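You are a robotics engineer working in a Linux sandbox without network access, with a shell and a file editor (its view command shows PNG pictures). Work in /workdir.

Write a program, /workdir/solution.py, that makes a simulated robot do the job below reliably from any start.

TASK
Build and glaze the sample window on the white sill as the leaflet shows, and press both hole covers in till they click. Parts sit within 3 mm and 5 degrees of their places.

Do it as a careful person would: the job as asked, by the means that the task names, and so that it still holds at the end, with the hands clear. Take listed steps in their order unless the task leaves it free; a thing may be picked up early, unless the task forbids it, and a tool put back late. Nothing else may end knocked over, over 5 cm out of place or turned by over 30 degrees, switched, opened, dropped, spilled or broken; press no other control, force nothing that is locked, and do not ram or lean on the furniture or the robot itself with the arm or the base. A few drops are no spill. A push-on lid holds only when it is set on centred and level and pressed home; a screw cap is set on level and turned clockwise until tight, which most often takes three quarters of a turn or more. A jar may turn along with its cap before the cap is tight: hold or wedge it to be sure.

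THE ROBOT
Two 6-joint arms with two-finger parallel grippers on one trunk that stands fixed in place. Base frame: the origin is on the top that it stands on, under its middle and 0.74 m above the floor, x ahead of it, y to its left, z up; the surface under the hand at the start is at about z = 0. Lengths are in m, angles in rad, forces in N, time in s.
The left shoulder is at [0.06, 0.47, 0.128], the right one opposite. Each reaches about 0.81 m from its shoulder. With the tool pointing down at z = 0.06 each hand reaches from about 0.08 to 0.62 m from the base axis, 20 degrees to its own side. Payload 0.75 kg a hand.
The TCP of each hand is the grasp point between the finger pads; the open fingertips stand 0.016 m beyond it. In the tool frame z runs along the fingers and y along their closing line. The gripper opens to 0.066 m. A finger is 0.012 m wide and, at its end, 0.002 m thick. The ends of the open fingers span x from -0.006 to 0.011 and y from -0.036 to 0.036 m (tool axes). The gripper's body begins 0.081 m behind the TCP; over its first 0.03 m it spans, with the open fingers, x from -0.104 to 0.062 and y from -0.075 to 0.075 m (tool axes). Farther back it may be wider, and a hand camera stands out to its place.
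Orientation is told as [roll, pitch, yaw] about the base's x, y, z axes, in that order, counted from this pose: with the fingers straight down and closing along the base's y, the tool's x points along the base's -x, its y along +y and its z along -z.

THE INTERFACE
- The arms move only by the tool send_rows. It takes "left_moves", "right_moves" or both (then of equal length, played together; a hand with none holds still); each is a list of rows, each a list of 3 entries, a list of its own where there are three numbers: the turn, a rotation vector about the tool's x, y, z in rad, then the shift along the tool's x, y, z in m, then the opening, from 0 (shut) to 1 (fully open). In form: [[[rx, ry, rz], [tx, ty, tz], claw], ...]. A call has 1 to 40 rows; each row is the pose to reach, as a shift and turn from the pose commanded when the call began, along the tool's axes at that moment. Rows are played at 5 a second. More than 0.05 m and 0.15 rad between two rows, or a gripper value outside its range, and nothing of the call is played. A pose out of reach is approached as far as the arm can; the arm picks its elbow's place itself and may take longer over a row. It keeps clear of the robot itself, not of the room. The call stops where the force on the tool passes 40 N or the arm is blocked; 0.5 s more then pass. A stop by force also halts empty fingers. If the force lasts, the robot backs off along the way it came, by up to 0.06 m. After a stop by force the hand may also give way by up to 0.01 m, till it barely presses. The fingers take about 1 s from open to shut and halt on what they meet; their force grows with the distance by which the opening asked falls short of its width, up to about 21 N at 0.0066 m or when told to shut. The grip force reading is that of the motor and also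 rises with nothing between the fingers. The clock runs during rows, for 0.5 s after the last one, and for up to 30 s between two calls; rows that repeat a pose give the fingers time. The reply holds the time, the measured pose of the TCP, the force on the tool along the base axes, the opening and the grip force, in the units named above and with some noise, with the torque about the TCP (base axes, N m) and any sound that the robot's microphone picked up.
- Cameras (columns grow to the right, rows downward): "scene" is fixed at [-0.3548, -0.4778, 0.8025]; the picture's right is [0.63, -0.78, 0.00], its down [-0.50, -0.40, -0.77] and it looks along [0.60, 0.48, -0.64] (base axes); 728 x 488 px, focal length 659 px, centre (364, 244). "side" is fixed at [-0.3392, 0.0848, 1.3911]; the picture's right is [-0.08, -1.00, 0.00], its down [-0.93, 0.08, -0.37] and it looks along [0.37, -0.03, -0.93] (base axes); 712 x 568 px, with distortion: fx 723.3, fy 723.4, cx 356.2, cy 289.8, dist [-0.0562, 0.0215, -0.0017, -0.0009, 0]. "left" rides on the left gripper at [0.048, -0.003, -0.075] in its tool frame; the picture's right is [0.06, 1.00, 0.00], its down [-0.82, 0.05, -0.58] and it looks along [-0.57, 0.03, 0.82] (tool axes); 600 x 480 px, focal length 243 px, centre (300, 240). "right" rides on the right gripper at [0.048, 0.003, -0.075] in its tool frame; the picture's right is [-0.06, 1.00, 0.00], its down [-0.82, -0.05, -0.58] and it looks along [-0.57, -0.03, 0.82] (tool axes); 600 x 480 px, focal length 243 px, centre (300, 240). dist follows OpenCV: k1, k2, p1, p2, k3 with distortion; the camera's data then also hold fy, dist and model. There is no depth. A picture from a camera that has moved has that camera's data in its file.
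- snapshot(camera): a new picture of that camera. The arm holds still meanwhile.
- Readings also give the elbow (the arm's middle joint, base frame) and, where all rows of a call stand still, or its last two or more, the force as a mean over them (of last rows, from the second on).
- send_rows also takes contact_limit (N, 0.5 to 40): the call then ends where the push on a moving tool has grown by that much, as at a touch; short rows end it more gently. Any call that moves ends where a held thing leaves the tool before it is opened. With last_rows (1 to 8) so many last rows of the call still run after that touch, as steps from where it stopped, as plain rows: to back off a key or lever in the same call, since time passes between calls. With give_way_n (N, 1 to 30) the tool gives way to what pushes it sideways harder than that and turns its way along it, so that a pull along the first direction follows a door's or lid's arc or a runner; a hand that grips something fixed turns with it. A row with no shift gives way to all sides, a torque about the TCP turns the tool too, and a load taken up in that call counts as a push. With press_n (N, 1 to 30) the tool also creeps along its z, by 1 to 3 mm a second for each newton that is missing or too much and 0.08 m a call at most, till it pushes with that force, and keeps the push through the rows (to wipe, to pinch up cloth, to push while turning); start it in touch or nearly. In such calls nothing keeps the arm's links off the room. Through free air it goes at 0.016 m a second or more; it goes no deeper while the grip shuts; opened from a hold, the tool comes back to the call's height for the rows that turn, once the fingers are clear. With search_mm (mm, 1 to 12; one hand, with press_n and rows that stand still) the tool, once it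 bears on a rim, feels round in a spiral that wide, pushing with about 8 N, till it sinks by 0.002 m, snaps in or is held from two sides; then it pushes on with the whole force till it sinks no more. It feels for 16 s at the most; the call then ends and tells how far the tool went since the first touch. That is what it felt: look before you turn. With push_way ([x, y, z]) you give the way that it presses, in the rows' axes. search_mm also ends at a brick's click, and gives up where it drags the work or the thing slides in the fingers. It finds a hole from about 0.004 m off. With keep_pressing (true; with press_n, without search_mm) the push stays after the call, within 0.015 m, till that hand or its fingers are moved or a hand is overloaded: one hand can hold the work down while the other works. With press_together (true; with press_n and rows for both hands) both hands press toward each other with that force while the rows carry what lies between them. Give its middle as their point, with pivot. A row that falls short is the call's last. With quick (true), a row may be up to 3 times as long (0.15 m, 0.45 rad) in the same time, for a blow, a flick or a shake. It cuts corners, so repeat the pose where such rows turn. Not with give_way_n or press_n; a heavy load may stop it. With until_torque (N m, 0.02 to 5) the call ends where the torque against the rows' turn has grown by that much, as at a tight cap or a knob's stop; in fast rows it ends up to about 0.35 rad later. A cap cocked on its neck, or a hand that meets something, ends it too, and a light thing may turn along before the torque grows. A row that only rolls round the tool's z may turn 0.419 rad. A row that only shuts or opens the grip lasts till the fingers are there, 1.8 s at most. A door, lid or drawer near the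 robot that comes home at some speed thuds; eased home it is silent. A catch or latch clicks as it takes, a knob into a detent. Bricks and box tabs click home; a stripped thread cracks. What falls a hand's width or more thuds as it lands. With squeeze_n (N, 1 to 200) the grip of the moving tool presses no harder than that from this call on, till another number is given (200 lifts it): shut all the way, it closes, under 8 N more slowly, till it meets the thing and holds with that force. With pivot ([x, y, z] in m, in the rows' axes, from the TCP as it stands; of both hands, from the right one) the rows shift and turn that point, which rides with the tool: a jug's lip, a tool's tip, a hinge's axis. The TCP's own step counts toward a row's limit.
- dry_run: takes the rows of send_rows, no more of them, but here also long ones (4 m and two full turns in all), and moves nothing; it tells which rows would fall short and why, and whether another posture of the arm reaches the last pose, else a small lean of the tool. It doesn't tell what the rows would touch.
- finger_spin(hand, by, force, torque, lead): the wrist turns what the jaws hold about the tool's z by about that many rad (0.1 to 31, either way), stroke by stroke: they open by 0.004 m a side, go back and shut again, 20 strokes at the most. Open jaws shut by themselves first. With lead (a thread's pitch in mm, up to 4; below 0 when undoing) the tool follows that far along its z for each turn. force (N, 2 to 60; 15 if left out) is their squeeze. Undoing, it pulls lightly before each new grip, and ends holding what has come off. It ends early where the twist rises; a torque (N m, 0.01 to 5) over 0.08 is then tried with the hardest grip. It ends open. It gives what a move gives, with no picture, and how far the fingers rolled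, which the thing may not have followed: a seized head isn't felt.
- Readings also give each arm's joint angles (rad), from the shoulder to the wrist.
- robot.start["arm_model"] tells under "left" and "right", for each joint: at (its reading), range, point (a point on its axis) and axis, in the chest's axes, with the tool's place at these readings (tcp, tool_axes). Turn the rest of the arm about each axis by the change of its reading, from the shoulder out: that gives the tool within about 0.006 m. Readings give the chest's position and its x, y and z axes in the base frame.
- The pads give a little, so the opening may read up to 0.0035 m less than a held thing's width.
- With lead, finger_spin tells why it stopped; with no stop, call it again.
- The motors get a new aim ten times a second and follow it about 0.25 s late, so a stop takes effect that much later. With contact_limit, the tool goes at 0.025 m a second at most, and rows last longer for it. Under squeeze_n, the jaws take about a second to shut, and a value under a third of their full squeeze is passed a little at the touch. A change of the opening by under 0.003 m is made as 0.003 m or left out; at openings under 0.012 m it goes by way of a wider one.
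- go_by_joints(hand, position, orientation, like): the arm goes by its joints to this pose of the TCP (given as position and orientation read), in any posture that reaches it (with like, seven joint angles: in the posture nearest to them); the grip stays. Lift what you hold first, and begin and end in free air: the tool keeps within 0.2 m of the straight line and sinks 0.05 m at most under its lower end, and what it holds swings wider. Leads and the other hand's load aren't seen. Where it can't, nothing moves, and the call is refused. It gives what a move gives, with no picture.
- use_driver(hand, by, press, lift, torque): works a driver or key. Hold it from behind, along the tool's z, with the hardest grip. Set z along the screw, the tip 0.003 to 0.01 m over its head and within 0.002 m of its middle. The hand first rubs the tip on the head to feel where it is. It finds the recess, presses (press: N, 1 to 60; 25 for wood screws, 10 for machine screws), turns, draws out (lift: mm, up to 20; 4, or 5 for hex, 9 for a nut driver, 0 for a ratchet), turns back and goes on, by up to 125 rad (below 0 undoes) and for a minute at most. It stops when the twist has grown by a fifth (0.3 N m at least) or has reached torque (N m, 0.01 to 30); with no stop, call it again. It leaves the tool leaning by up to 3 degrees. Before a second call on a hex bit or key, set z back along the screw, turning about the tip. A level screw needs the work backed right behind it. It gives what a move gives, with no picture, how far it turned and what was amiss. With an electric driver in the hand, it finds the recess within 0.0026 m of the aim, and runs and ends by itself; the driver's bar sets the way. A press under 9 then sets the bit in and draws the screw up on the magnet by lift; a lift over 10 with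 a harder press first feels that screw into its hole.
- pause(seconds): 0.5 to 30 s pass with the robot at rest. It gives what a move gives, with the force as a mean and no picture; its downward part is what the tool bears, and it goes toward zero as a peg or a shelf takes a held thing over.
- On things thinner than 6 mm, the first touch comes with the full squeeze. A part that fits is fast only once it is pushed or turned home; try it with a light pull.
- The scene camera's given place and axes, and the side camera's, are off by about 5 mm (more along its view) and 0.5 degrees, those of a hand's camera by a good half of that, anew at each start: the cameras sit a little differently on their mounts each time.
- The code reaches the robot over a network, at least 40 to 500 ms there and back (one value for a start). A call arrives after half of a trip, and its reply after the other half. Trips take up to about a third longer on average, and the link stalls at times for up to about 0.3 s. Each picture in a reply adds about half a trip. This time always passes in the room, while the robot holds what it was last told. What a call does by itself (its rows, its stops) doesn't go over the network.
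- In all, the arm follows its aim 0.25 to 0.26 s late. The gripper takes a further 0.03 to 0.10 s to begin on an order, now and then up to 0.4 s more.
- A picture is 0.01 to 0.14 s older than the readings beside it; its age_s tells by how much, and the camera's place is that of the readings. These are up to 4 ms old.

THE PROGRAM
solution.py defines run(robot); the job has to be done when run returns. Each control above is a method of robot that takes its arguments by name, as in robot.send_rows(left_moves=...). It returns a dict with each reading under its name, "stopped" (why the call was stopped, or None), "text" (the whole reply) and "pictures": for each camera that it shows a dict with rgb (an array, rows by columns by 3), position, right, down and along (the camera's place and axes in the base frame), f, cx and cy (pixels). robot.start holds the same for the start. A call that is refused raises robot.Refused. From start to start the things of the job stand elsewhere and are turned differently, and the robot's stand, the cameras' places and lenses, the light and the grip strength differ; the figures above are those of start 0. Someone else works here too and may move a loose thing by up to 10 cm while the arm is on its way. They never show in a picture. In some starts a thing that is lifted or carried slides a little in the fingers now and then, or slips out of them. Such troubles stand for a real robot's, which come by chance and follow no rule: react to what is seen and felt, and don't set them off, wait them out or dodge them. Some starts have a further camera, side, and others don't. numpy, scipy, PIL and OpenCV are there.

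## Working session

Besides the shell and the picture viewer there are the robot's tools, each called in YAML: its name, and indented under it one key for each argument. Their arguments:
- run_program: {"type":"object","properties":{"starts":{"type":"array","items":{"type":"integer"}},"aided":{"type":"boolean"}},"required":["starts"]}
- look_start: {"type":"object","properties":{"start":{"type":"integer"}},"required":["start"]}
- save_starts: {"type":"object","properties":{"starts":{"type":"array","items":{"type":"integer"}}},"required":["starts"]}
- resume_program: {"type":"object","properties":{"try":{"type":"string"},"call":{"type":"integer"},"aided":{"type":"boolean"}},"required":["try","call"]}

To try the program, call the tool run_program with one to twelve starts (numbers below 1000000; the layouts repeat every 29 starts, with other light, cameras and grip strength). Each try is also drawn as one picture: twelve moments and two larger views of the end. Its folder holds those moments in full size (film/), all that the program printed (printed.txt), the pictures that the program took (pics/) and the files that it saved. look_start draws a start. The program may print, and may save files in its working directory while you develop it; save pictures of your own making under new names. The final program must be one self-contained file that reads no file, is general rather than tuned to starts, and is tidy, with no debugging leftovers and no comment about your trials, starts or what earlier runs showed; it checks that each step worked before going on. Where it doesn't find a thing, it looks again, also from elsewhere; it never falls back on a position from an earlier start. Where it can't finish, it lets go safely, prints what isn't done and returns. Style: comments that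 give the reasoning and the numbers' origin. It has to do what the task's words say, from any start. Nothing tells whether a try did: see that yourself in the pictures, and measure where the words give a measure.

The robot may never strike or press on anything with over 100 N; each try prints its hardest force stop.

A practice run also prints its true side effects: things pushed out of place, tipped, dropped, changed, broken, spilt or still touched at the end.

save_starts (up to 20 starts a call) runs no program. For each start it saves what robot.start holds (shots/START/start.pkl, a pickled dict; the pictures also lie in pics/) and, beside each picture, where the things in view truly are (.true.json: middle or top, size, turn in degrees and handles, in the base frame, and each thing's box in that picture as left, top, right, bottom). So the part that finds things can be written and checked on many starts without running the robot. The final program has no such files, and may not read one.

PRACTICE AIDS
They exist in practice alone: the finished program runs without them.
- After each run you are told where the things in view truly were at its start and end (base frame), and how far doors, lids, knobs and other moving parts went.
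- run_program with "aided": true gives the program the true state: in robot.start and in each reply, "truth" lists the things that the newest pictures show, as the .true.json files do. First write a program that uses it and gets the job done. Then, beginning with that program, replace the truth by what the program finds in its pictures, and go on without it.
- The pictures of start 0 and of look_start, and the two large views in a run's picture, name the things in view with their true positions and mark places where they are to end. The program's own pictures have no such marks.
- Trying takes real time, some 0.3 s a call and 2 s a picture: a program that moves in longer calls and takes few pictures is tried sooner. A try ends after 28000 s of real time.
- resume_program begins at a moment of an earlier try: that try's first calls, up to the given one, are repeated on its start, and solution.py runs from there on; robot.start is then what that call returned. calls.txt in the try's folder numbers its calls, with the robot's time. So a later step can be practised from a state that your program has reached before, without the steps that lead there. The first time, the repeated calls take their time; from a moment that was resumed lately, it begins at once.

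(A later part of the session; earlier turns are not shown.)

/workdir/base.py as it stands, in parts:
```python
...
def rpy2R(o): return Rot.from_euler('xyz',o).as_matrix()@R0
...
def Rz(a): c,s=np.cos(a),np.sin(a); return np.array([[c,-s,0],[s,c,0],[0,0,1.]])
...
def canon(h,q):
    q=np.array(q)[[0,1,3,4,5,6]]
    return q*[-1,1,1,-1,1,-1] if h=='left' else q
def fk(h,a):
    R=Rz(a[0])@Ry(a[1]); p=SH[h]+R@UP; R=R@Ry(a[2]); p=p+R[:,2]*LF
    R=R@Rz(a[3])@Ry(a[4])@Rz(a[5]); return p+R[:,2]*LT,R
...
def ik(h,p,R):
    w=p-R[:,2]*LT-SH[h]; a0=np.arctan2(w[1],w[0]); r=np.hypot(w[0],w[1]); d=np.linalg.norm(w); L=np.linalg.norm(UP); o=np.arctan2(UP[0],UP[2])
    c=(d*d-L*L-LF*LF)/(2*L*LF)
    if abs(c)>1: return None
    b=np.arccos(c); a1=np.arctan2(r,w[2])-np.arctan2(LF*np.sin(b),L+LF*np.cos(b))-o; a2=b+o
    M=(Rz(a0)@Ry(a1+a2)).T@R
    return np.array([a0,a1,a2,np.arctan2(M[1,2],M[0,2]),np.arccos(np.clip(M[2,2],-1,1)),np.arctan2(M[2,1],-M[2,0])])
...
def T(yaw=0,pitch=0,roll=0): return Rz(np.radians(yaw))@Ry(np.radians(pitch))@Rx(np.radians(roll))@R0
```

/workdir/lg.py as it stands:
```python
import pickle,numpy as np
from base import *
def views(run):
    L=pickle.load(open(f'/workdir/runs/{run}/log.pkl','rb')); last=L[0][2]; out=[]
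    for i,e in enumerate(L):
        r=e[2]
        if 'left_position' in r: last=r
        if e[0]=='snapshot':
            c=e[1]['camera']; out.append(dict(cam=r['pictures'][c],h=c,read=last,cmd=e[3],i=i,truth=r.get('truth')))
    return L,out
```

View /workdir/v/a.png

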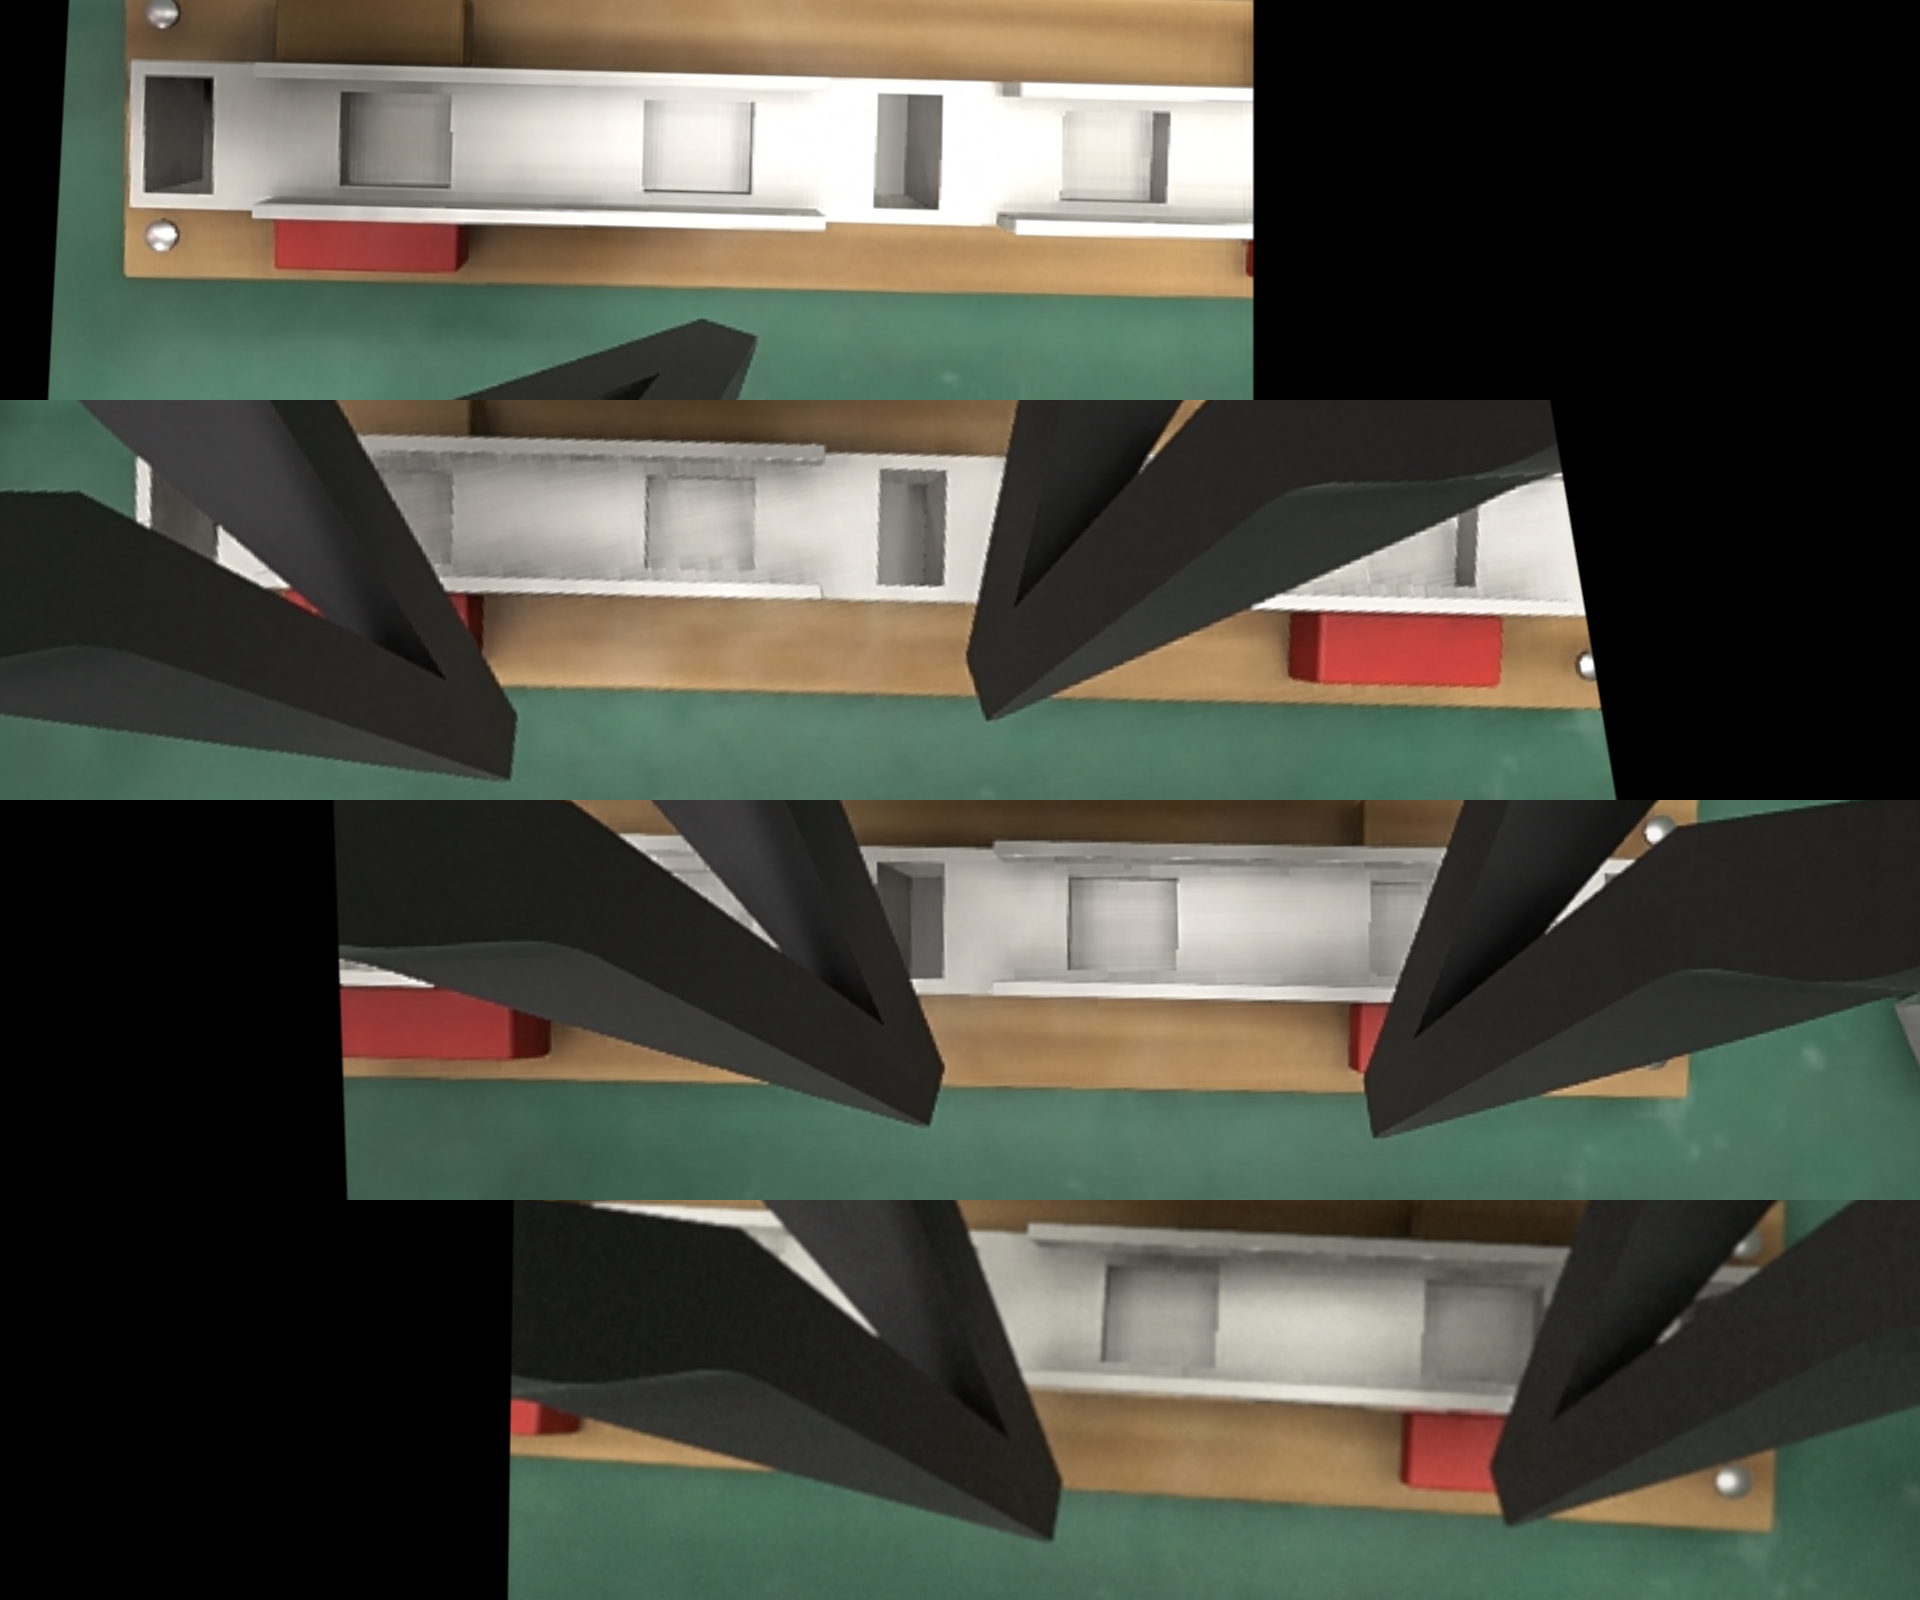

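```bash
cd /workdir; cat > ef.py <<'E'
import numpy as np, cv2
from scipy.spatial.transform import Rotation as Rot
def T4(R=np.eye(3),p=(0,0,0)):
    M=np.eye(4);M[:3,:3]=R;M[:3,3]=p;return M
def inv(M): return T4(M[:3,:3].T,-M[:3,:3].T@M[:3,3])
def tf(M,P): return P@M[:3,:3].T+M[:3,3]
def ex(v): return T4(Rot.from_rotvec(v[3:6]).as_matrix(),v[:3])
def lg_(M): return np.r_[M[:3,3],Rot.from_matrix(M[:3,:3]).as_rotvec()]
def camT(c):
    R=np.array([c['right'],c['down'],c['along']]).T; u,_,vt=np.linalg.svd(R); return T4(u@vt,c['position'])
def rect(x0,x1,y0,y1,z): P=[(x0,y0,z),(x1,y0,z),(x1,y1,z),(x0,y1,z)]; return [(P[i],P[(i+1)%4]) for i in range(4)]
def loop(P): return [(P[i],P[(i+1)%len(P)]) for i in range(len(P))]
def verts(x0,x1,y0,y1,z0,z1): return [((x,y,z0),(x,y,z1)) for x in (x0,x1) for y in (y0,y1)]
def box(x0,x1,y0,y1,z0,z1): return [sorted((x0,x1)),sorted((y0,y1)),sorted((z0,z1))]
def hidden(P,C,B,eps=.15e-3):
    if len(B)==0: return np.zeros(len(P),bool)
    d=C-P; d=np.where(np.abs(d)<1e-9,1e-9,d)
    a=(B[None,:,:,0]+eps-P[:,None])/d[:,None]; b=(B[None,:,:,1]-eps-P[:,None])/d[:,None]
    t0=np.minimum(a,b).max(2); t1=np.maximum(a,b).min(2)
    return ((t1>t0)&(t1>0)&(t0<1)).any(1)
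def pj(cam,X): return X[...,:2]/X[...,2:]*cam['f']+[cam['cx']-.5,cam['cy']-.5]
def samples(cam,M,E,B,step=4,mask=None):
    A=tf(M,E[:,0]);Bb=tf(M,E[:,1]); L=np.linalg.norm(E[:,1]-E[:,0],axis=1)*cam['f']/np.maximum(np.minimum(A[:,2],Bb[:,2]),.05)
    n=np.maximum((L/step).astype(int),1); e=np.repeat(np.arange(len(E)),n); t=np.concatenate([(np.arange(k)+.5)/k for k in n])
    P=E[e,0]+t[:,None]*(E[e,1]-E[e,0]); X=tf(M,P); uv=pj(cam,X); H,W=cam['rgb'].shape[:2]
    k=(X[:,2]>.02)&(uv[:,0]>3)&(uv[:,0]<W-4)&(uv[:,1]>3)&(uv[:,1]<H-4)
    e,t,P,uv=e[k],t[k],P[k],uv[k]
    k=~hidden(P,inv(M)[:3,3],B)
    if mask is not None: k&=~mask[uv[:,1].round().astype(int),uv[:,0].round().astype(int)]
    e,t,P,uv=e[k],t[k],P[k],uv[k]
    d=pj(cam,tf(M,P+1e-3*(E[e,1]-E[e,0])))-uv; d/=np.linalg.norm(d,axis=1)[:,None]+1e-12
    return e,t,P,uv,np.c_[-d[:,1],d[:,0]]
def search(img,uv,n,r,thr=4):
    s=np.arange(-r-1,r+1.01,.5); tg=np.c_[n[:,1],-n[:,0]]; prof=0
    for o in (-1.5,-.5,.5,1.5):
        q=(uv[:,None]+s[None,:,None]*n[:,None]+o*tg[:,None]).astype(np.float32)
        prof=prof+cv2.remap(img,q[...,0],q[...,1],cv2.INTER_CUBIC,borderMode=cv2.BORDER_REPLICATE)/4
    g=np.sqrt((((prof[:,2:]-prof[:,:-2]))**2).mean(2)); s=s[1:-1]
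    pk=(g[:,1:-1]>=g[:,:-2])&(g[:,1:-1]>g[:,2:])&(g[:,1:-1]>thr)
    sc=np.where(pk,np.sqrt(g[:,1:-1])*np.exp(-.5*(s[1:-1]/(r*.7))**2),0); j=sc.argmax(1)+1; i=np.arange(len(uv))
    a,b,c=g[i,j-1],g[i,j],g[i,j+1]; off=s[j]+.25*(a-c)/np.minimum(a-2*b+c,-1e-6)
    return off,np.where(sc.max(1)>0,b,0)
def fitpose(cam,M,E,B,mask=None,rs=(14,10,7,5,3,2,2),prior=(.02,.1)):
    img=cam['rgb'].astype(np.float32); M0=M
    for r in rs:
        e,t,P,uv,n=samples(cam,M,E,B,mask=mask); off,g=search(img,uv,n,r); tgt=uv+off[:,None]*n
        for it in range(4):
            X=tf(M,P); res=((pj(cam,X)-tgt)*n).sum(1); w=np.minimum(g/20,1)/(1+(res/(r*.25))**2)
            Jx=np.c_[n/X[:,2:],-(n*X[:,:2]).sum(1)/X[:,2]**2]*cam['f']; J=np.c_[Jx,np.cross(X,Jx)]
            W=np.diag(1/np.repeat(prior,3)**2)*r*r
            d=np.linalg.solve(J.T@(J*w[:,None])+W,-J.T@(w*res)-W@lg_(M@inv(M0))); M=ex(d)@M
    return M,dict(e=e,t=t,tgt=tgt,n=n,g=g,res=res,w=w)
def draw(cam,M,E,B,sc=2,im=None,col=(255,0,255),step=1.5):
    if im is None: im=cv2.resize(cam['rgb'][...,::-1],None,fx=sc,fy=sc,interpolation=cv2.INTER_CUBIC)
    e,t,P,uv,n=samples(cam,M,E,B,step=step); q=((uv+.5)*sc-.5).round().astype(int); im[q[:,1],q[:,0]]=col
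    return im
E
cat > msill.py <<'E'
from ef import *
P0=dict(bl=220,bf=45,bb=45,bz=8,L=190,W=18,sz=38,r0=21,r1=160,rw=3,rz=5,s=178,sa=8.5,sb=14.5,c1=53,c2=127,ca=13.5,cb=11.5,cz=4,k0=120,k1=170,kx=38,kz=22,w0=120,w1=170,wx=38,wz=22,sd=20)
def sill(p):
    g=type('o',(),p); E=[];B=[]
    E+=rect(-g.bf,g.bb,-g.bl,g.bl,g.bz)+rect(-g.bf,g.bb,-g.bl,g.bl,0); B.append(box(-g.bf,g.bb,-g.bl,g.bl,0,g.bz))
    E+=rect(-g.W,g.W,-g.L,g.L,g.bz)+verts(-g.W,g.W,-g.L,g.L,g.bz,g.sz)
    B.append(box(-g.W,g.W,-g.L,g.L,g.bz,g.sz-g.sd))
    cuts=sorted([(y-g.sa,y+g.sa,g.sb,g.sd) for y in(-g.s,0,g.s)]+[(y-g.ca,y+g.ca,g.cb,g.cz) for y in(-g.c2,-g.c1,g.c1,g.c2)])
    y=-g.L
    for a,b,w,d in cuts:
        B.append(box(-g.W,g.W,y,a,g.bz,g.sz)); y=b
        B+=[box(-g.W,-w,a-1,b+1,g.bz,g.sz),box(w,g.W,a-1,b+1,g.bz,g.sz),box(-g.W,g.W,a-1,b+1,g.bz,g.sz-d)]
        E+=rect(-w,w,a,b,g.sz)+rect(-w,w,a,b,g.sz-d)+verts(-w,w,a,b,g.sz-d,g.sz)
    B.append(box(-g.W,g.W,y,g.L,g.bz,g.sz))
    for sy in(-1,1):
        E+=[((-g.W,sy*g.L,g.sz),(g.W,sy*g.L,g.sz))]
        for sx in(-1,1):
            a,b=sx*g.W,sx*(g.W-g.rw)
            E+=rect(a,b,sy*g.r0,sy*g.r1,g.sz+g.rz)+verts(a,b,sy*g.r0,sy*g.r1,g.sz,g.sz+g.rz)+[((b,sy*g.r0,g.sz),(b,sy*g.r1,g.sz)),((a,sy*g.r1,g.sz),(a,sy*g.L,g.sz)),((a,0,g.sz),(a,sy*g.r0,g.sz))]
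            B.append(box(a,b,sy*g.r0,sy*g.r1,g.sz-1,g.sz+g.rz))
        for x,y0,y1,z in((-g.kx,g.k0,g.k1,g.kz),(g.wx,g.w0,g.w1,g.wz)):
            a=np.sign(x)*g.W
            E+=rect(a,x,sy*y0,sy*y1,z)+rect(a,x,sy*y0,sy*y1,g.bz)+verts(a,x,sy*y0,sy*y1,g.bz,z); B.append(box(a-np.sign(x),x,sy*y0,sy*y1,g.bz-1,z))
    return np.array(E,float)/1e3,np.array(B,float)/1e3
def fmask(cam):
    v=cv2.GaussianBlur(cam['rgb'],(0,0),1).max(2)<62
    n,l=cv2.connectedComponents(v.astype(np.uint8)); keep=set(l[400:,:20].ravel())|set(l[400:,-20:].ravel())|set(l[270:330,:3].ravel())|set(l[270:330,-3:].ravel()); keep.discard(0)
    return cv2.dilate(np.isin(l,list(keep)).astype(np.uint8),np.ones((9,9)))>0
E
python3 -c "
from lg import *; from mon import *; from msill import *
L,V=views('005_start0')
E,B=sill(P0); ims=[]
S=T4(Rz(-.02),[.29,.07,0])
for k in (16,12,29,55):
    c=V[k]['cam']; M=inv(camT(c))@S; m=fmask(c)
    M,inf=fitpose(c,M,E,B,m,rs=(25,20,14,10,7,5,3,2)); print(np.round(lg_(camT(c)@M)*1e3,1))
    ims.append(draw(c,M,E,B,1.5))
mon(ims,cols=2,rot=True)
"
```

```text
[288.2  73.   -0.    3.7 -29.7 -24.4]
[290.6  72.8   1.1  23.3 -19.6 -26.8]
[296.5  71.6   0.8  -2.4 -21.7 -27.8]
[295.8  63.1   4.4   1.9  33.6 -80.5]
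```

View /workdir/v/a.png

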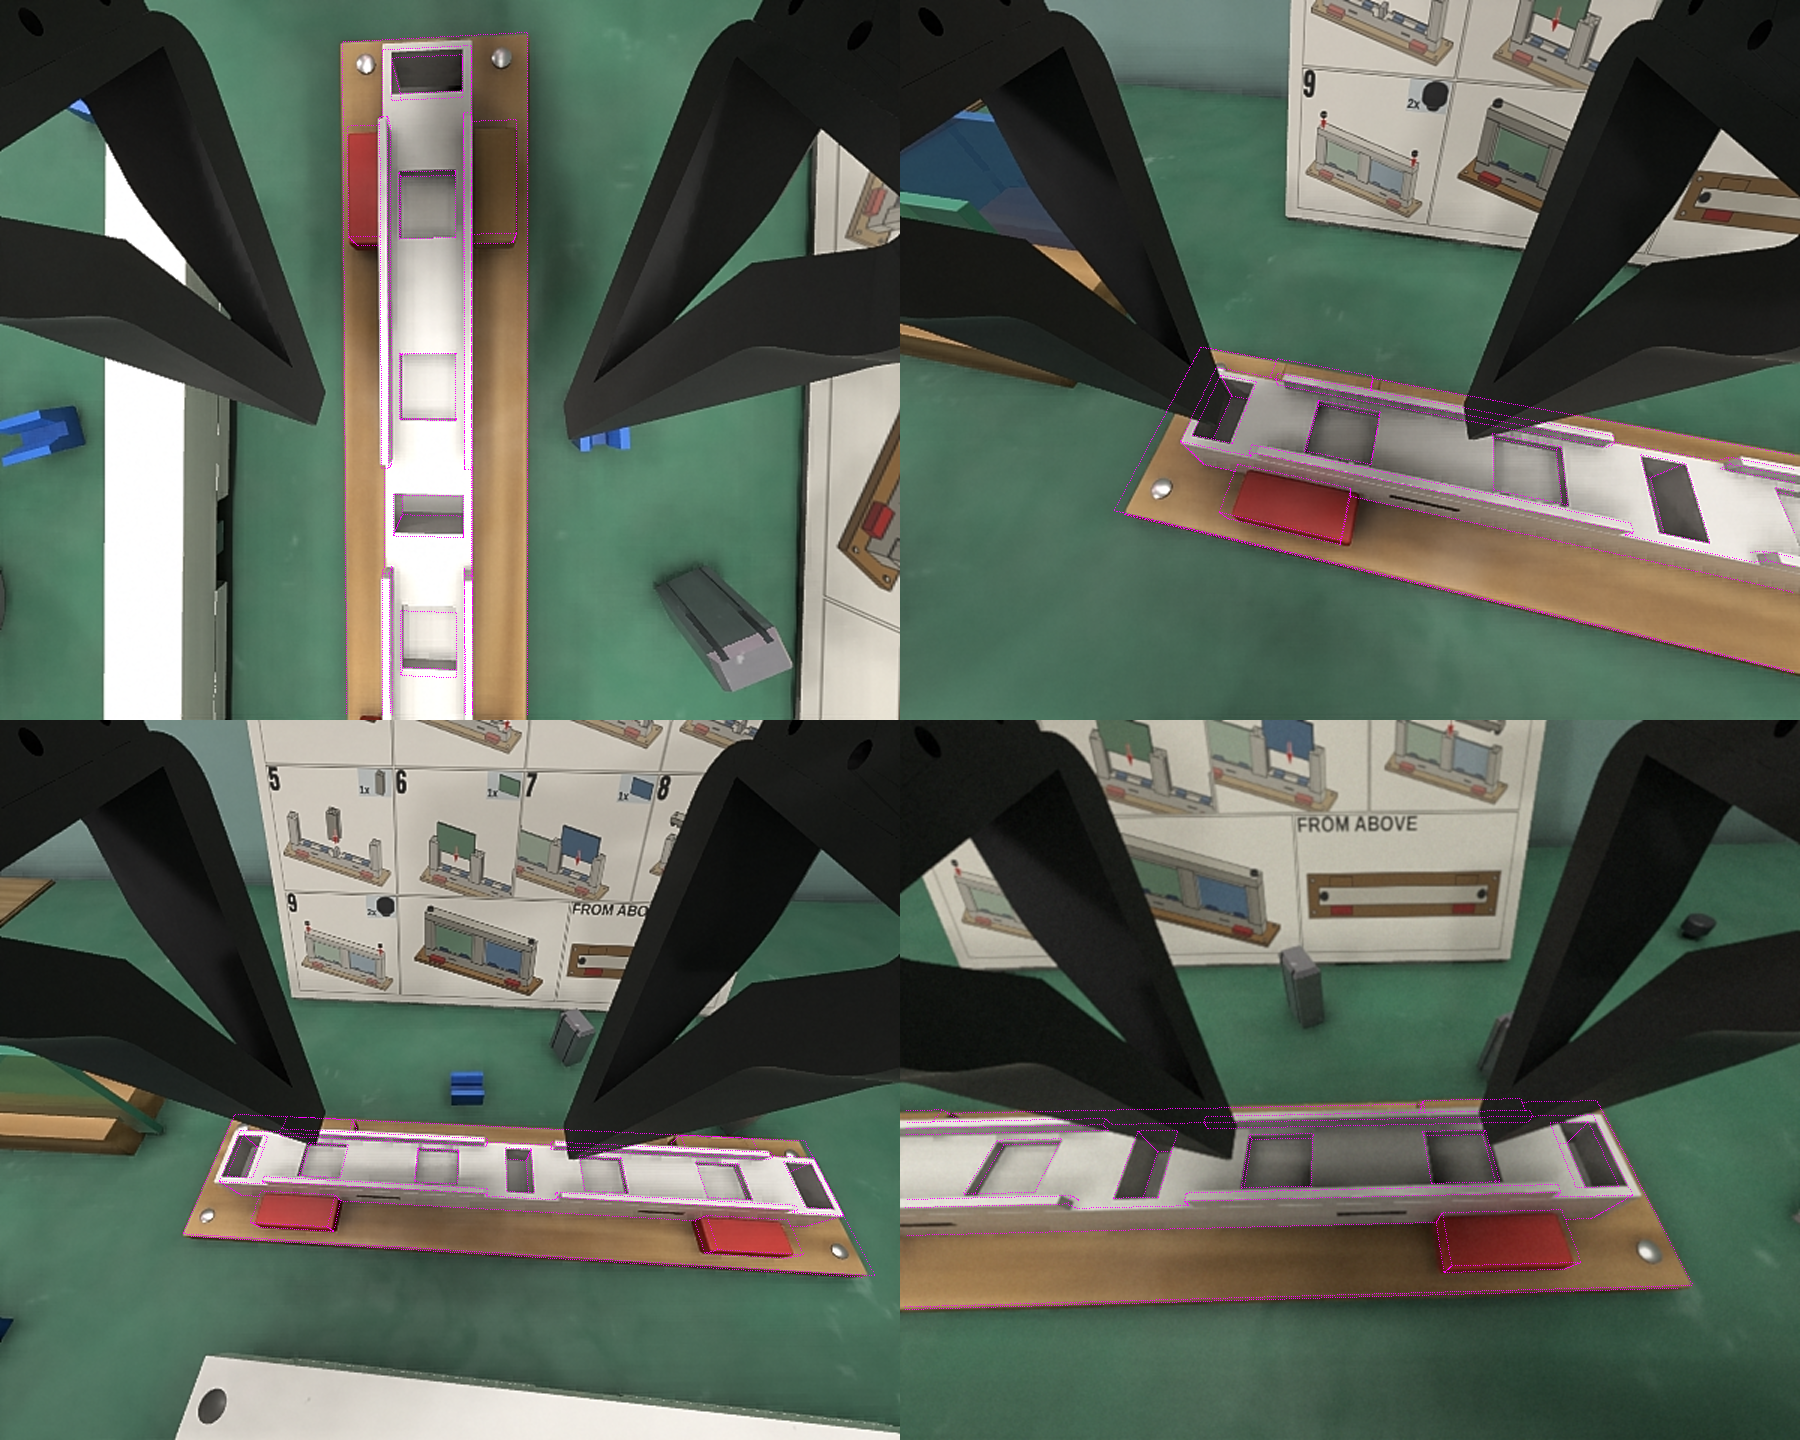

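```bash
cd /workdir; cat > bund.py <<'E'
from ef import *
def bundle(fn,p,cams,Ms,masks,fixed=(),rs=(6,4,3,2,2),verbose=True,wp=1):
    p=dict(p); keys=[k for k in p if k not in fixed]; p00=dict(p)
    imgs=[c['rgb'].astype(np.float32) for c in cams]
    for r in rs:
        E,B=fn(p); D=[]
        for k in keys:
            q=dict(p);q[k]+=.01; D.append((fn(q)[0]-E)/.01)
        D=np.array(D); obs=[]
        for c,M,m,img in zip(cams,Ms,masks,imgs):
            e,t,P,uv,n=samples(c,M,E,B,mask=m,step=3); off,g=search(img,uv,n,r) if len(uv) else (np.zeros(0),np.zeros(0)); obs.append((e,t,uv+off[:,None]*n,n,g))
        for it in range(3):
            E,B=fn(p); H=np.eye(len(keys))*wp; b=-wp*np.array([p[k]-p00[k] for k in keys],float); st=[]; rr=[]
            for c,M,(e,t,tgt,n,g) in zip(cams,Ms,obs):
                X=tf(M,E[e,0]+t[:,None]*(E[e,1]-E[e,0])); res=((pj(c,X)-tgt)*n).sum(1); w=np.minimum(g/20,1)/(1+(res/(r*.25))**2)
                Jx=np.c_[n/X[:,2:],-(n*X[:,:2]).sum(1)/X[:,2]**2]*c['f']; J=np.c_[Jx,np.cross(X,Jx)]
                dP=D[:,e,0]+t[None,:,None]*(D[:,e,1]-D[:,e,0]); K=np.einsum('knj,nj->nk',dP,Jx@M[:3,:3])
                A=np.linalg.inv(J.T@(J*w[:,None])+np.diag([1e4]*3+[1e2]*3)); C=J.T@(K*w[:,None]); a=-J.T@(w*res)
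                H+=K.T@(K*w[:,None])-C.T@A@C; b+=-K.T@(w*res)-C.T@A@a; st.append((A,C,a)); rr.append(np.sqrt((w*res**2).sum()/max(w.sum(),1e-9)))
            d=np.linalg.solve(H,b)
            for k,x in zip(keys,d): p[k]+=x
            Ms=[ex(A@(a-C@d))@M for M,(A,C,a) in zip(Ms,st)]
        if verbose: print(r,np.round(np.mean(rr),3),{k:round(float(p[k]),2) for k in keys})
    return p,Ms,rr
E
cat > b1.py <<'E'
from lg import *; from mon import *; from msill import *; from bund import *
L,V=views('005_start0')
p=dict(P0,bl=215,k0=118,k1=163,w0=118,w1=163,kx=40,wx=40)
S=T4(Rz(-.02),[.29,.07,0]); cams=[v['cam'] for v in V]
def fm(c):
    m=np.zeros((480,600),np.uint8); 
    for sg in (0,1):
        P=np.array([[0,250],[0,480],[140,480],[225,205],[215,180],[0,250]]); 
        if sg: P[:,0]=600-P[:,0]
        cv2.fillPoly(m,[P],1)
    return cv2.dilate(m,np.ones((25,25)))>0
masks=[fm(c) for c in cams]
for rep in range(2):
    E,B=sill(p); Ms=[]; sc=[]
    for c,m in zip(cams,masks):
        best=None
        for dx,dy,a in ((0,0,0),(0,-.008,-.04),(.008,-.008,-.06)):
            M,inf=fitpose(c,inv(camT(c))@T4(Rz(-.02+a),[.29+dx,.07+dy,0]),E,B,m,rs=(25,20,14,10,7,5,3,2)); s=inf['w'].mean()
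            if best is None or s>best[0]: best=(s,M)
        Ms.append(best[1]); sc.append(best[0])
    print(np.round(sc,2))
    p,Ms,rr=bundle(sill,p,cams,Ms,masks,fixed=('L',))
pickle.dump((p,Ms),open('sillfit.pkl','wb'))
E
time python3 b1.py
```

```text
[0.53 0.49 0.58 0.67 0.57 0.58 0.5  0.42 0.58 0.66 0.53 0.56 0.45 0.59
 0.63 0.69 0.53 0.57 0.62 0.64 0.57 0.66 0.44 0.66 0.58 0.68 0.6  0.66
 0.59 0.48 0.57 0.44 0.63 0.63 0.57 0.69 0.45 0.62 0.4  0.37 0.54 0.55
 0.48 0.47 0.48 0.68 0.45 0.58 0.58 0.55 0.5  0.57 0.38 0.5  0.6  0.36
 0.44 0.6  0.39 0.37 0.41 0.46 0.57 0.58 0.62 0.38 0.52 0.46]
6 0.689 {'bl': 214.97, 'bf': 44.94, 'bb': 44.66, 'bz': 1.53, 'W': 18.08, 'sz': 30.39, 'r0': 22.37, 'r1': 158.44, 'rw': 3.09, 'rz': 6.72, 's': 178.19, 'sa': 8.21, 'sb': 14.32, 'c1': 52.16, 'c2': 126.23, 'ca': 13.48, 'cb': 11.59, 'cz': 2.13, 'k0': 116.32, 'k1': 164.54, 'kx': 38.8, 'kz': 13.52, 'w0': 116.2, 'w1': 164.33, 'wx': 38.66, 'wz': 13.67, 'sd': 19.76}
4 0.393 {'bl': 214.84, 'bf': 44.81, 'bb': 44.56, 'bz': 1.22, 'W': 18.0, 'sz': 29.7, 'r0': 22.65, 'r1': 157.35, 'rw': 3.25, 'rz': 7.58, 's': 178.18, 'sa': 8.19, 'sb': 14.22, 'c1': 52.06, 'c2': 126.13, 'ca': 13.43, 'cb': 11.49, 'cz': 0.2, 'k0': 116.0, 'k1': 164.85, 'kx': 38.07, 'kz': 12.48, 'w0': 115.85, 'w1': 164.5, 'wx': 38.12, 'wz': 13.04, 'sd': 19.68}
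3 0.289 {'bl': 214.89, 'bf': 44.8, 'bb': 44.55, 'bz': 1.1, 'W': 17.98, 'sz': 29.59, 'r0': 22.66, 'r1': 156.4, 'rw': 3.31, 'rz': 7.81, 's': 178.18, 'sa': 8.18, 'sb': 14.2, 'c1': 52.05, 'c2': 126.12, 'ca': 13.42, 'cb': 11.51, 'cz': 0.12, 'k0': 115.93, 'k1': 164.89, 'kx': 37.9, 'kz': 12.59, 'w0': 115.81, 'w1': 164.56, 'wx': 37.95, 'wz': 12.83, 'sd': 19.66}
2 0.227 {'bl': 214.93, 'bf': 44.82, 'bb': 44.55, 'bz': 1.07, 'W': 17.98, 'sz': 29.61, 'r0': 22.64, 'r1': 155.76, 'rw': 3.34, 'rz': 7.86, 's': 178.18, 'sa': 8.19, 'sb': 14.18, 'c1': 52.04, 'c2': 126.1, 'ca': 13.42, 'cb': 11.5, 'cz': 0.09, 'k0': 115.94, 'k1': 164.9, 'kx': 37.89, 'kz': 12.66, 'w0': 115.85, 'w1': 164.61, 'wx': 37.9, 'wz': 12.8, 'sd': 19.68}
2 0.226 {'bl': 214.94, 'bf': 44.82, 'bb': 44.55, 'bz': 1.06, 'W': 17.98, 'sz': 29.62, 'r0': 22.64, 'r1': 155.54, 'rw': 3.34, 'rz': 7.88, 's': 178.18, 'sa': 8.19, 'sb': 14.18, 'c1': 52.04, 'c2': 126.1, 'ca': 13.42, 'cb': 11.5, 'cz': 0.09, 'k0': 115.94, 'k1': 164.91, 'kx': 37.89, 'kz': 12.67, 'w0': 115.85, 'w1': 164.65, 'wx': 37.89, 'wz': 12.78, 'sd': 19.68}
[0.82 0.81 0.8  0.9  0.88 0.79 0.81 0.84 0.8  0.82 0.81 0.78 0.8  0.88
 0.84 0.8  0.82 0.76 0.81 0.78 0.81 0.85 0.76 0.83 0.76 0.76 0.8  0.83
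 0.86 0.81 0.84 0.77 0.81 0.82 0.87 0.8  0.76 0.77 0.64 0.51 0.68 0.72
 0.7  0.76 0.69 0.77 0.64 0.72 0.74 0.73 0.76 0.71 0.69 0.79 0.74 0.71
 0.43 0.75 0.69 0.72 0.71 0.73 0.77 0.76 0.78 0.7  0.76 0.75]
6 0.546 {'bl': 214.86, 'bf': 44.8, 'bb': 44.54, 'bz': 0.48, 'W': 17.97, 'sz': 28.96, 'r0': 22.69, 'r1': 155.5, 'rw': 3.17, 'rz': 7.69, 's': 178.17, 'sa': 8.2, 'sb': 14.26, 'c1': 52.07, 'c2': 126.15, 'ca': 13.42, 'cb': 11.63, 'cz': 0.25, 'k0': 115.91, 'k1': 164.94, 'kx': 37.95, 'kz': 11.83, 'w0': 115.77, 'w1': 164.6, 'wx': 37.97, 'wz': 12.32, 'sd': 19.73}
4 0.35 {'bl': 214.87, 'bf': 44.79, 'bb': 44.54, 'bz': 0.24, 'W': 17.98, 'sz': 28.71, 'r0': 22.67, 'r1': 155.46, 'rw': 3.27, 'rz': 7.79, 's': 178.17, 'sa': 8.19, 'sb': 14.22, 'c1': 52.05, 'c2': 126.12, 'ca': 13.42, 'cb': 11.54, 'cz': 0.16, 'k0': 115.88, 'k1': 164.89, 'kx': 37.88, 'kz': 11.72, 'w0': 115.74, 'w1': 164.59, 'wx': 37.94, 'wz': 12.0, 'sd': 19.66}
3 0.274 {'bl': 214.91, 'bf': 44.81, 'bb': 44.54, 'bz': 0.12, 'W': 17.98, 'sz': 28.64, 'r0': 22.66, 'r1': 155.44, 'rw': 3.31, 'rz': 7.86, 's': 178.17, 'sa': 8.19, 'sb': 14.19, 'c1': 52.04, 'c2': 126.1, 'ca': 13.42, 'cb': 11.52, 'cz': 0.11, 'k0': 115.9, 'k1': 164.88, 'kx': 37.88, 'kz': 11.68, 'w0': 115.78, 'w1': 164.62, 'wx': 37.92, 'wz': 11.85, 'sd': 19.67}
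2 0.21 {'bl': 215.03, 'bf': 44.79, 'bb': 44.64, 'bz': 0.02, 'W': 18.0, 'sz': 28.78, 'r0': 22.64, 'r1': 155.44, 'rw': 3.35, 'rz': 7.87, 's': 178.18, 'sa': 8.19, 'sb': 14.18, 'c1': 52.03, 'c2': 126.09, 'ca': 13.42, 'cb': 11.51, 'cz': 0.07, 'k0': 115.78, 'k1': 164.88, 'kx': 37.91, 'kz': 11.88, 'w0': 115.71, 'w1': 164.68, 'wx': 37.97, 'wz': 11.97, 'sd': 19.68}
2 0.21 {'bl': 215.04, 'bf': 44.79, 'bb': 44.65, 'bz': 0.01, 'W': 18.0, 'sz': 28.81, 'r0': 22.64, 'r1': 155.44, 'rw': 3.36, 'rz': 7.87, 's': 178.18, 'sa': 8.19, 'sb': 14.18, 'c1': 52.03, 'c2': 126.09, 'ca': 13.42, 'cb': 11.5, 'cz': 0.07, 'k0': 115.75, 'k1': 164.89, 'kx': 37.91, 'kz': 11.93, 'w0': 115.68, 'w1': 164.69, 'wx': 37.97, 'wz': 12.0, 'sd': 19.69}
real	1m45.931s
user	1m40.993s
sys	0m5.717s
```

```bash
cd /workdir; cat > a1.py <<'E'
from lg import *; from ef import *
from scipy.optimize import least_squares
np.set_printoptions(precision=2,suppress=True,linewidth=160)
L,V=views('005_start0'); p,Ms=pickle.load(open('sillfit.pkl','rb'))
D=[]
for k,(v,M) in enumerate(zip(V,Ms)):
    if k in (39,56): continue
    h=v['h']; r=v['read']; Tt=T4(rpy2R(r[h+'_orientation']),r[h+'_position']); Tc=camT(v['cam'])
    a=ik(h,Tt[:3,3],Tt[:3,:3]); ac=ik(h,*v['cmd'][h])
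    D.append(dict(h=h,Tt=Tt,Tc=Tc,M=M,a=a,ac=ac,k=k,q=canon(h,r[h+'_joint angles']),F=np.r_[r[h+'_contact_force'],r[h+'_wrist_torque']]))
mount={}
for h in('left','right'):
    X=np.array([lg_(inv(d['Tt'])@d['Tc']) for d in D if d['h']==h]); print(h,X.mean(0)*1e3,X.std(0)*1e3); mount[h]=ex(np.median(X,0))
    X=np.array([d['a']-d['q'] for d in D if d['h']==h]); print(X.mean(0)*1e3,X.std(0)*1e3)
for d in D: d['a']=ik(d['h'],(d['Tc']@inv(mount[d['h']]))[:3,3],(d['Tc']@inv(mount[d['h']]))[:3,:3])
def Tm(x): return T4(Rz(x[3]),x[:3])
def implied(d,S,dm):
    Tt=S@inv(d['M'])@inv(mount[d['h']]@ex(dm)); return ik(d['h'],Tt[:3,3],Tt[:3,:3])-d['a']
def res(x):
    out=[]
    for d in D:
        j=int(d['h']=='right'); o=x[4+12*j:16+12*j]; pp,R=fk(d['h'],d['a']+o[:6])
        e=lg_(T4(R,pp)@mount[d['h']]@ex(o[6:])@d['M']@inv(Tm(x))@np.eye(4))
        Tc=Tm(x)@inv(d['M']); Tp=T4(R,pp)@mount[d['h']]@ex(o[6:]); out.append(np.r_[(Tc[:3,3]-Tp[:3,3]),Rot.from_matrix(Tc[:3,:3]@Tp[:3,:3].T).as_rotvec()*.2]*1e3)
    return np.r_[np.ravel(out),x[4:]*30]
if __name__=='__main__':
    s=least_squares(res,np.r_[.29,.07,.008,0,np.zeros(24)],loss='soft_l1'); x=s.x
    print(x[:4]*1e3); print(x[4:].reshape(4,6)*1e3); print(res(x)[:-24].reshape(-1,6).std(0))
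    for d in D:
        j=int(d['h']=='right'); print(d['k'],d['h'][0],np.round(d['a'],1),'dq',np.round(implied(d,Tm(x),x[10+12*j:16+12*j])*1e3),'cmd',np.round((d['ac']-d['a'])*1e3))
E
python3 a1.py
```

```text
left [  47.57   -2.88  -74.68 -489.99 -461.78 1459.12] [0.38 0.35 0.2  0.69 0.82 0.64]
[-0.16 -1.71  1.96  0.47 -0.57 -1.03] [0.63 1.03 1.25 1.03 1.1  1.23]
right [  48.3     2.59  -76.39 -469.02 -498.51 1573.6 ] [0.61 0.55 0.27 0.82 0.78 0.62]
[-0.12 -1.74  2.27 -0.38 -0.61  1.02] [0.68 0.73 1.41 0.83 1.17 1.01]
[290.37  69.74  11.13   1.32]
[[  7.37  -1.62  -2.75 -21.69   5.93  -8.12]
 [ -2.47  -0.94   1.91   5.2    6.09  -5.36]
 [ 14.07   2.49  -0.38 -24.99 -14.65 -35.  ]
 [  0.8   -1.57   3.67   3.87  20.27 -20.36]]
[0.4  0.28 0.31 0.31 0.33 0.17]
0 l [-0.7 -0.1  2.2 -0.3  0.8 -2.2] dq [  7.  -1.  -3. -21.   8.  -8.] cmd [ 3. 13.  3. -3. -3.  3.]
1 l [-1.1  0.2  1.4  0.   1.6 -1.1] dq [  8.  -2.  -3. -23.   5.  -7.] cmd [ 1. -6. -0. -1. -1.  3.]
2 l [-1.   0.2  1.8  0.3  1.   2.1] dq [  8.  -1.  -5. -25.   8.  -4.] cmd [ 4. 11.  4.  5. -2. -2.]
3 l [-1.   0.3  1.5  0.   1.4 -1.9] dq [  8.  -2.  -3. -23.   5.  -6.] cmd [ 1. 10.  0. -5. -0.  5.]
4 l [-1.   0.4  1.5  0.   1.3 -0.2] dq [  7.  -1.  -2. -22.   4.  -8.] cmd [-1. 11.  2. -2. -3.  2.]
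5 l [-0.6  0.1  1.7 -0.3  1.8 -0.5] dq [  7.  -5.   2. -21.   2. -10.] cmd [ -0. -15.   6.  -0.   5. -10.]
6 l [-1.2  0.3  1.6  0.7  1.1  1.5] dq [  7.  -3.  -3. -23.   5.  -7.] cmd [ 0.  8.  7.  2. -9.  0.]
7 l [-1.   0.6  0.9  0.   1.7  2. ] dq [  8.  -5.   3. -22.   2.  -9.] cmd [ 3.  5. -1. -9. -3.  4.]
8 l [-0.7 -0.1  2.1 -0.3  0.9 -2.2] dq [  7.  -2.  -2. -21.   6.  -8.] cmd [-2. 13.  1.  7. -2. -7.]
9 l [-1.1  0.8  0.6 -0.   1.8 -2.7] dq [  7.  -5.   3. -21.   3.  -9.] cmd [  1.  -5.  16.   1. -11.   2.]
10 l [-1.   0.3  1.6 -0.2  0.9 -2.6] dq [  7.  -1.  -4. -21.   7.  -9.] cmd [  4. -14.   0.  -6.   2.   7.]
11 l [-0.7  0.2  1.6 -0.4  1.8 -0.7] dq [  7.  -0.  -5. -21.   8. -11.] cmd [ 1. 10.  4.  4.  0.  3.]
12 l [-0.9  0.1  1.9 -0.   1.2 -1. ] dq [  7.  -1.  -3. -21.   5.  -8.] cmd [  1. -10.   5.   2.  -2.   3.]
13 l [-1.1  0.6  1.   0.   1.5 -2. ] dq [  7.  -2.  -3. -22.   6.  -9.] cmd [ 0.  5. 11. -4. -6.  2.]
14 l [-0.8  0.4  1.4 -0.5  1.6 -0.9] dq [  7.   1.  -7. -22.  11. -11.] cmd [ 0. 10.  4.  2.  1. -1.]
15 l [-0.8 -0.   1.7 -0.   1.4  1. ] dq [  6.  -2.  -5. -19.  10.  -9.] cmd [ 1.  4.  6.  5. -2.  2.]
16 l [-0.7  0.1  2.1 -0.8  0.7 -1.7] dq [  7.  -1.  -4. -19.   8. -11.] cmd [-3. 11.  3.  4. -4. -3.]
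17 l [-0.8  0.2  1.8 -0.7  1.1 -1.4] dq [  7.   0.  -4. -22.   7.  -8.] cmd [ -2.  13. -13.   4.  11.  -0.]
18 l [-1.   0.9  0.7 -0.5  1.9 -1. ] dq [  8.  -2.   1. -25.   4.  -6.] cmd [ 2.  7. -4. -3.  3.  2.]
19 l [-0.8 -0.1  1.7 -0.2  1.2 -2.4] dq [  6.  -2.  -4. -19.   8. -10.] cmd [-1. -2.  1.  0. -4. -3.]
20 l [-1.   0.5  1.2 -0.3  1.6 -0.9] dq [  8.  -2.  -0. -23.   4.  -8.] cmd [ 0. 12.  1. -1.  2.  3.]
21 l [-1.   0.5  1.1 -0.6  1.6 -1.6] dq [  9.  -1.  -4. -24.   7.  -8.] cmd [  4. -21.   7.  -3.  -4.   2.]
22 l [-1.1  0.5  1.3  0.   1.4 -1. ] dq [  8.  -2.  -1. -23.   3.  -7.] cmd [  1. -18.   5.  -1.  -1.   7.]
23 l [-0.9  0.2  1.6  0.   1.3  0.8] dq [  6.  -2.  -3. -22.   7.  -8.] cmd [ 4.  9.  4. -2. -4.  4.]
24 l [-0.9  0.1  1.9  0.   1.2  0.7] dq [  8.  -2.  -1. -24.   5.  -6.] cmd [  8. -11.   6.  -2.  -3.   6.]
25 l [-0.9  0.1  1.5  0.2  1.8  0.7] dq [ 10.  -1.  -4. -23.   7.  -6.] cmd [-1.  9. -7.  5.  2.  4.]
26 l [-0.9  0.7  1.  -0.5  1.8 -0.9] dq [  9.   0.  -2. -25.   7.  -6.] cmd [ 3.  5. 11. -1. -4.  6.]
27 l [-0.9  0.5  1.2 -0.6  1.4 -1.5] dq [  8.  -1.  -2. -23.   6.  -7.] cmd [-1.  5. 11. -9. -4.  7.]
28 l [-1.1  0.5  1.3 -0.   1.4 -0.4] dq [  7.  -3.   0. -21.   2.  -8.] cmd [-2.  4.  7.  1. -5.  2.]
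29 l [-1.1  0.2  1.5  0.   1.5 -1. ] dq [  8.  -2.  -2. -22.   5.  -7.] cmd [ 4. -8.  6. -3. -5.  1.]
30 l [-0.9  0.4  1.4 -0.3  1.5 -1. ] dq [  7.   1.  -6. -22.  10. -10.] cmd [ 3.  6. -3. -4.  1.  3.]
31 l [-1.1  0.4  1.4  0.   1.3 -1. ] dq [  8.  -2.  -2. -22.   4.  -7.] cmd [ 1.  8. -6. -1. -3.  1.]
32 l [-1.   0.3  1.7  0.   1.2 -2.5] dq [  7.  -1.  -4. -21.   7.  -8.] cmd [ 5. 12.  0. -2.  1.  0.]
33 l [-0.8  0.1  1.6 -0.5  1.8 -0.9] dq [  7.  -1.  -3. -21.   7. -10.] cmd [-1.  4. -1.  2.  3.  1.]
34 l [-1.1  0.2  1.7  0.4  1.1  1.8] dq [  8.  -2.  -3. -24.   6.  -6.] cmd [-1.  9.  7.  6. -7. -3.]
35 l [-1.   0.4  1.3  0.   1.4  0.5] dq [  8.  -3.  -0. -23.   3.  -7.] cmd [ 3.  9.  5. -3. -4.  2.]
36 r [1.  0.7 1.  0.3 1.4 1.7] dq [ 15.   3.  -1. -26. -15. -34.] cmd [-0.  3.  9.  8. -2. -5.]
37 r [1.  0.5 0.9 0.1 2.1 0.4] dq [ 11.  -0.   4. -23. -18. -37.] cmd [  0. -19.   5.   2.   4.  -5.]
38 r [ 1.1  0.7  0.9 -0.   1.5 -2.2] dq [ 12.   7.  -9. -20.  -8. -38.] cmd [-1.  4.  1.  2.  1. -9.]
40 r [ 1.1  0.8  0.8 -0.   1.6  2.5] dq [ 13.   4.  -3. -25. -12. -35.] cmd [  0. -26.  15.   6.  -9.   0.]
41 r [1.1 0.8 0.8 0.1 1.3 2.7] dq [ 15.  -1.   4. -26. -17. -34.] cmd [ -3. -20. -14.   6.  -1.   2.]
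42 r [1.  0.7 0.9 0.1 1.8 0.3] dq [ 15.   2.   0. -25. -16. -34.] cmd [ -4. -17.  18.   2.  -9.  -7.]
43 r [ 1.1  0.3  1.2 -0.   1.7  1.1] dq [ 10.   4.  -3. -22. -13. -38.] cmd [ -0. -21.  11.   2.  -8.   3.]
44 r [1.1 0.6 1.1 0.2 1.1 2.6] dq [ 15.   3.  -2. -26. -14. -35.] cmd [-2.  9. -1. 10.  5. -4.]
45 r [ 1.   0.2  1.3  0.   1.7 -0.5] dq [ 15.   1.   1. -27. -14. -33.] cmd [ -4. -15.   6.  -3.  -5.  -4.]
46 r [1.  0.9 0.7 0.5 1.9 1. ] dq [ 14.   4.  -2. -24. -13. -35.] cmd [  1. -21.  13.   2.  -4.  -4.]
47 r [ 1.   0.4  1.4 -0.   1.3 -0.6] dq [ 15.   0.   4. -26. -19. -34.] cmd [-2.  7.  7.  3. -6. -6.]
48 r [1.  0.7 1.  0.3 1.7 1.1] dq [ 14.   2.   1. -25. -16. -36.] cmd [-5.  6.  6.  5. -1. -3.]
49 r [0.9 0.5 1.1 0.5 1.9 0.9] dq [ 14.   4.  -2. -26. -14. -33.] cmd [ -4. -17.   2.   7.  10.  -2.]
50 r [1.  0.7 0.9 0.3 1.7 0.9] dq [ 14.   3.  -1. -25. -15. -35.] cmd [ 1.  3. -1.  0.  1.  2.]
51 r [ 1.1  0.6  1.1 -0.   1.5  2.5] dq [ 14.   3.  -0. -24. -14. -35.] cmd [ 0. -7. -2.  4.  5.  0.]
52 r [ 1.1  0.5  1.2 -0.   1.4  1.2] dq [ 15.   3.  -0. -25. -15. -34.] cmd [ 2.  5.  9.  5. -3. -1.]
53 r [ 1.2  0.7  0.5 -0.   1.9  1.1] dq [ 11.   8. -12. -23.  -8. -34.] cmd [ -2.  18. -28.   5.  16.  -3.]
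54 r [0.9 0.4 1.5 0.2 1.5 0.7] dq [ 13.   5.  -2. -23. -11. -36.] cmd [ -7. -17.   6.   6.   0.  -9.]
55 r [ 1.1  0.5  1.2 -0.   1.4  1.2] dq [ 15.   2.  -0. -26. -15. -34.] cmd [ -2.  10. -11.   1.  -0.   2.]
57 r [1.  0.3 1.4 0.  1.8 0.1] dq [ 12.   2.  -1. -23. -13. -38.] cmd [-7. 10.  4. -0.  3. -7.]
58 r [ 1.1  0.4  1.4 -0.   1.3  1. ] dq [ 16.   3.  -2. -27. -14. -33.] cmd [ 0. 10.  3.  2.  1. -0.]
59 r [ 1.1  0.4  1.3 -0.   1.4  1.2] dq [ 15.   3.  -2. -27. -14. -34.] cmd [ 1. -1. -4.  5.  0.  4.]
60 r [ 1.   0.3  1.7 -0.   1.2  0.9] dq [ 15.   2.   2. -25. -17. -36.] cmd [ -5. -16.   5.   5.   1. -12.]
61 r [1.1 0.5 1.3 0.3 0.7 2.7] dq [ 16.   3.  -1. -28. -14. -33.] cmd [ -1.   4.  12.  19.  -9. -13.]
62 r [ 1.1  0.6  1.  -0.   1.5  2. ] dq [ 14.   1.   2. -24. -18. -35.] cmd [ 0.  8. -1.  3.  2.  0.]
63 r [0.9 0.3 1.5 0.3 1.5 0.8] dq [ 14.   5.  -4. -25. -10. -34.] cmd [-2.  9.  5.  1.  1. -5.]
64 r [ 1.1  0.8  0.7  0.   1.6 -0.6] dq [ 15.  -4.  12. -25. -25. -33.] cmd [ -2.  -6.  16.  -0. -14.  -5.]
65 r [ 1.   0.3  1.6 -0.   1.2  0.9] dq [ 15.   2.   1. -26. -15. -35.] cmd [-1.  8.  7.  1. -2. -0.]
66 r [ 1.1  0.5  1.2 -0.   1.4  1.9] dq [ 13.  -1.   6. -23. -22. -38.] cmd [ 2. 11.  2.  4.  1.  2.]
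67 r [ 1.2  0.4  1.  -0.   1.7  1.1] dq [ 12.   3.  -4. -23. -12. -35.] cmd [ -1. -20.   7.   4.  -2.  -4.]
```

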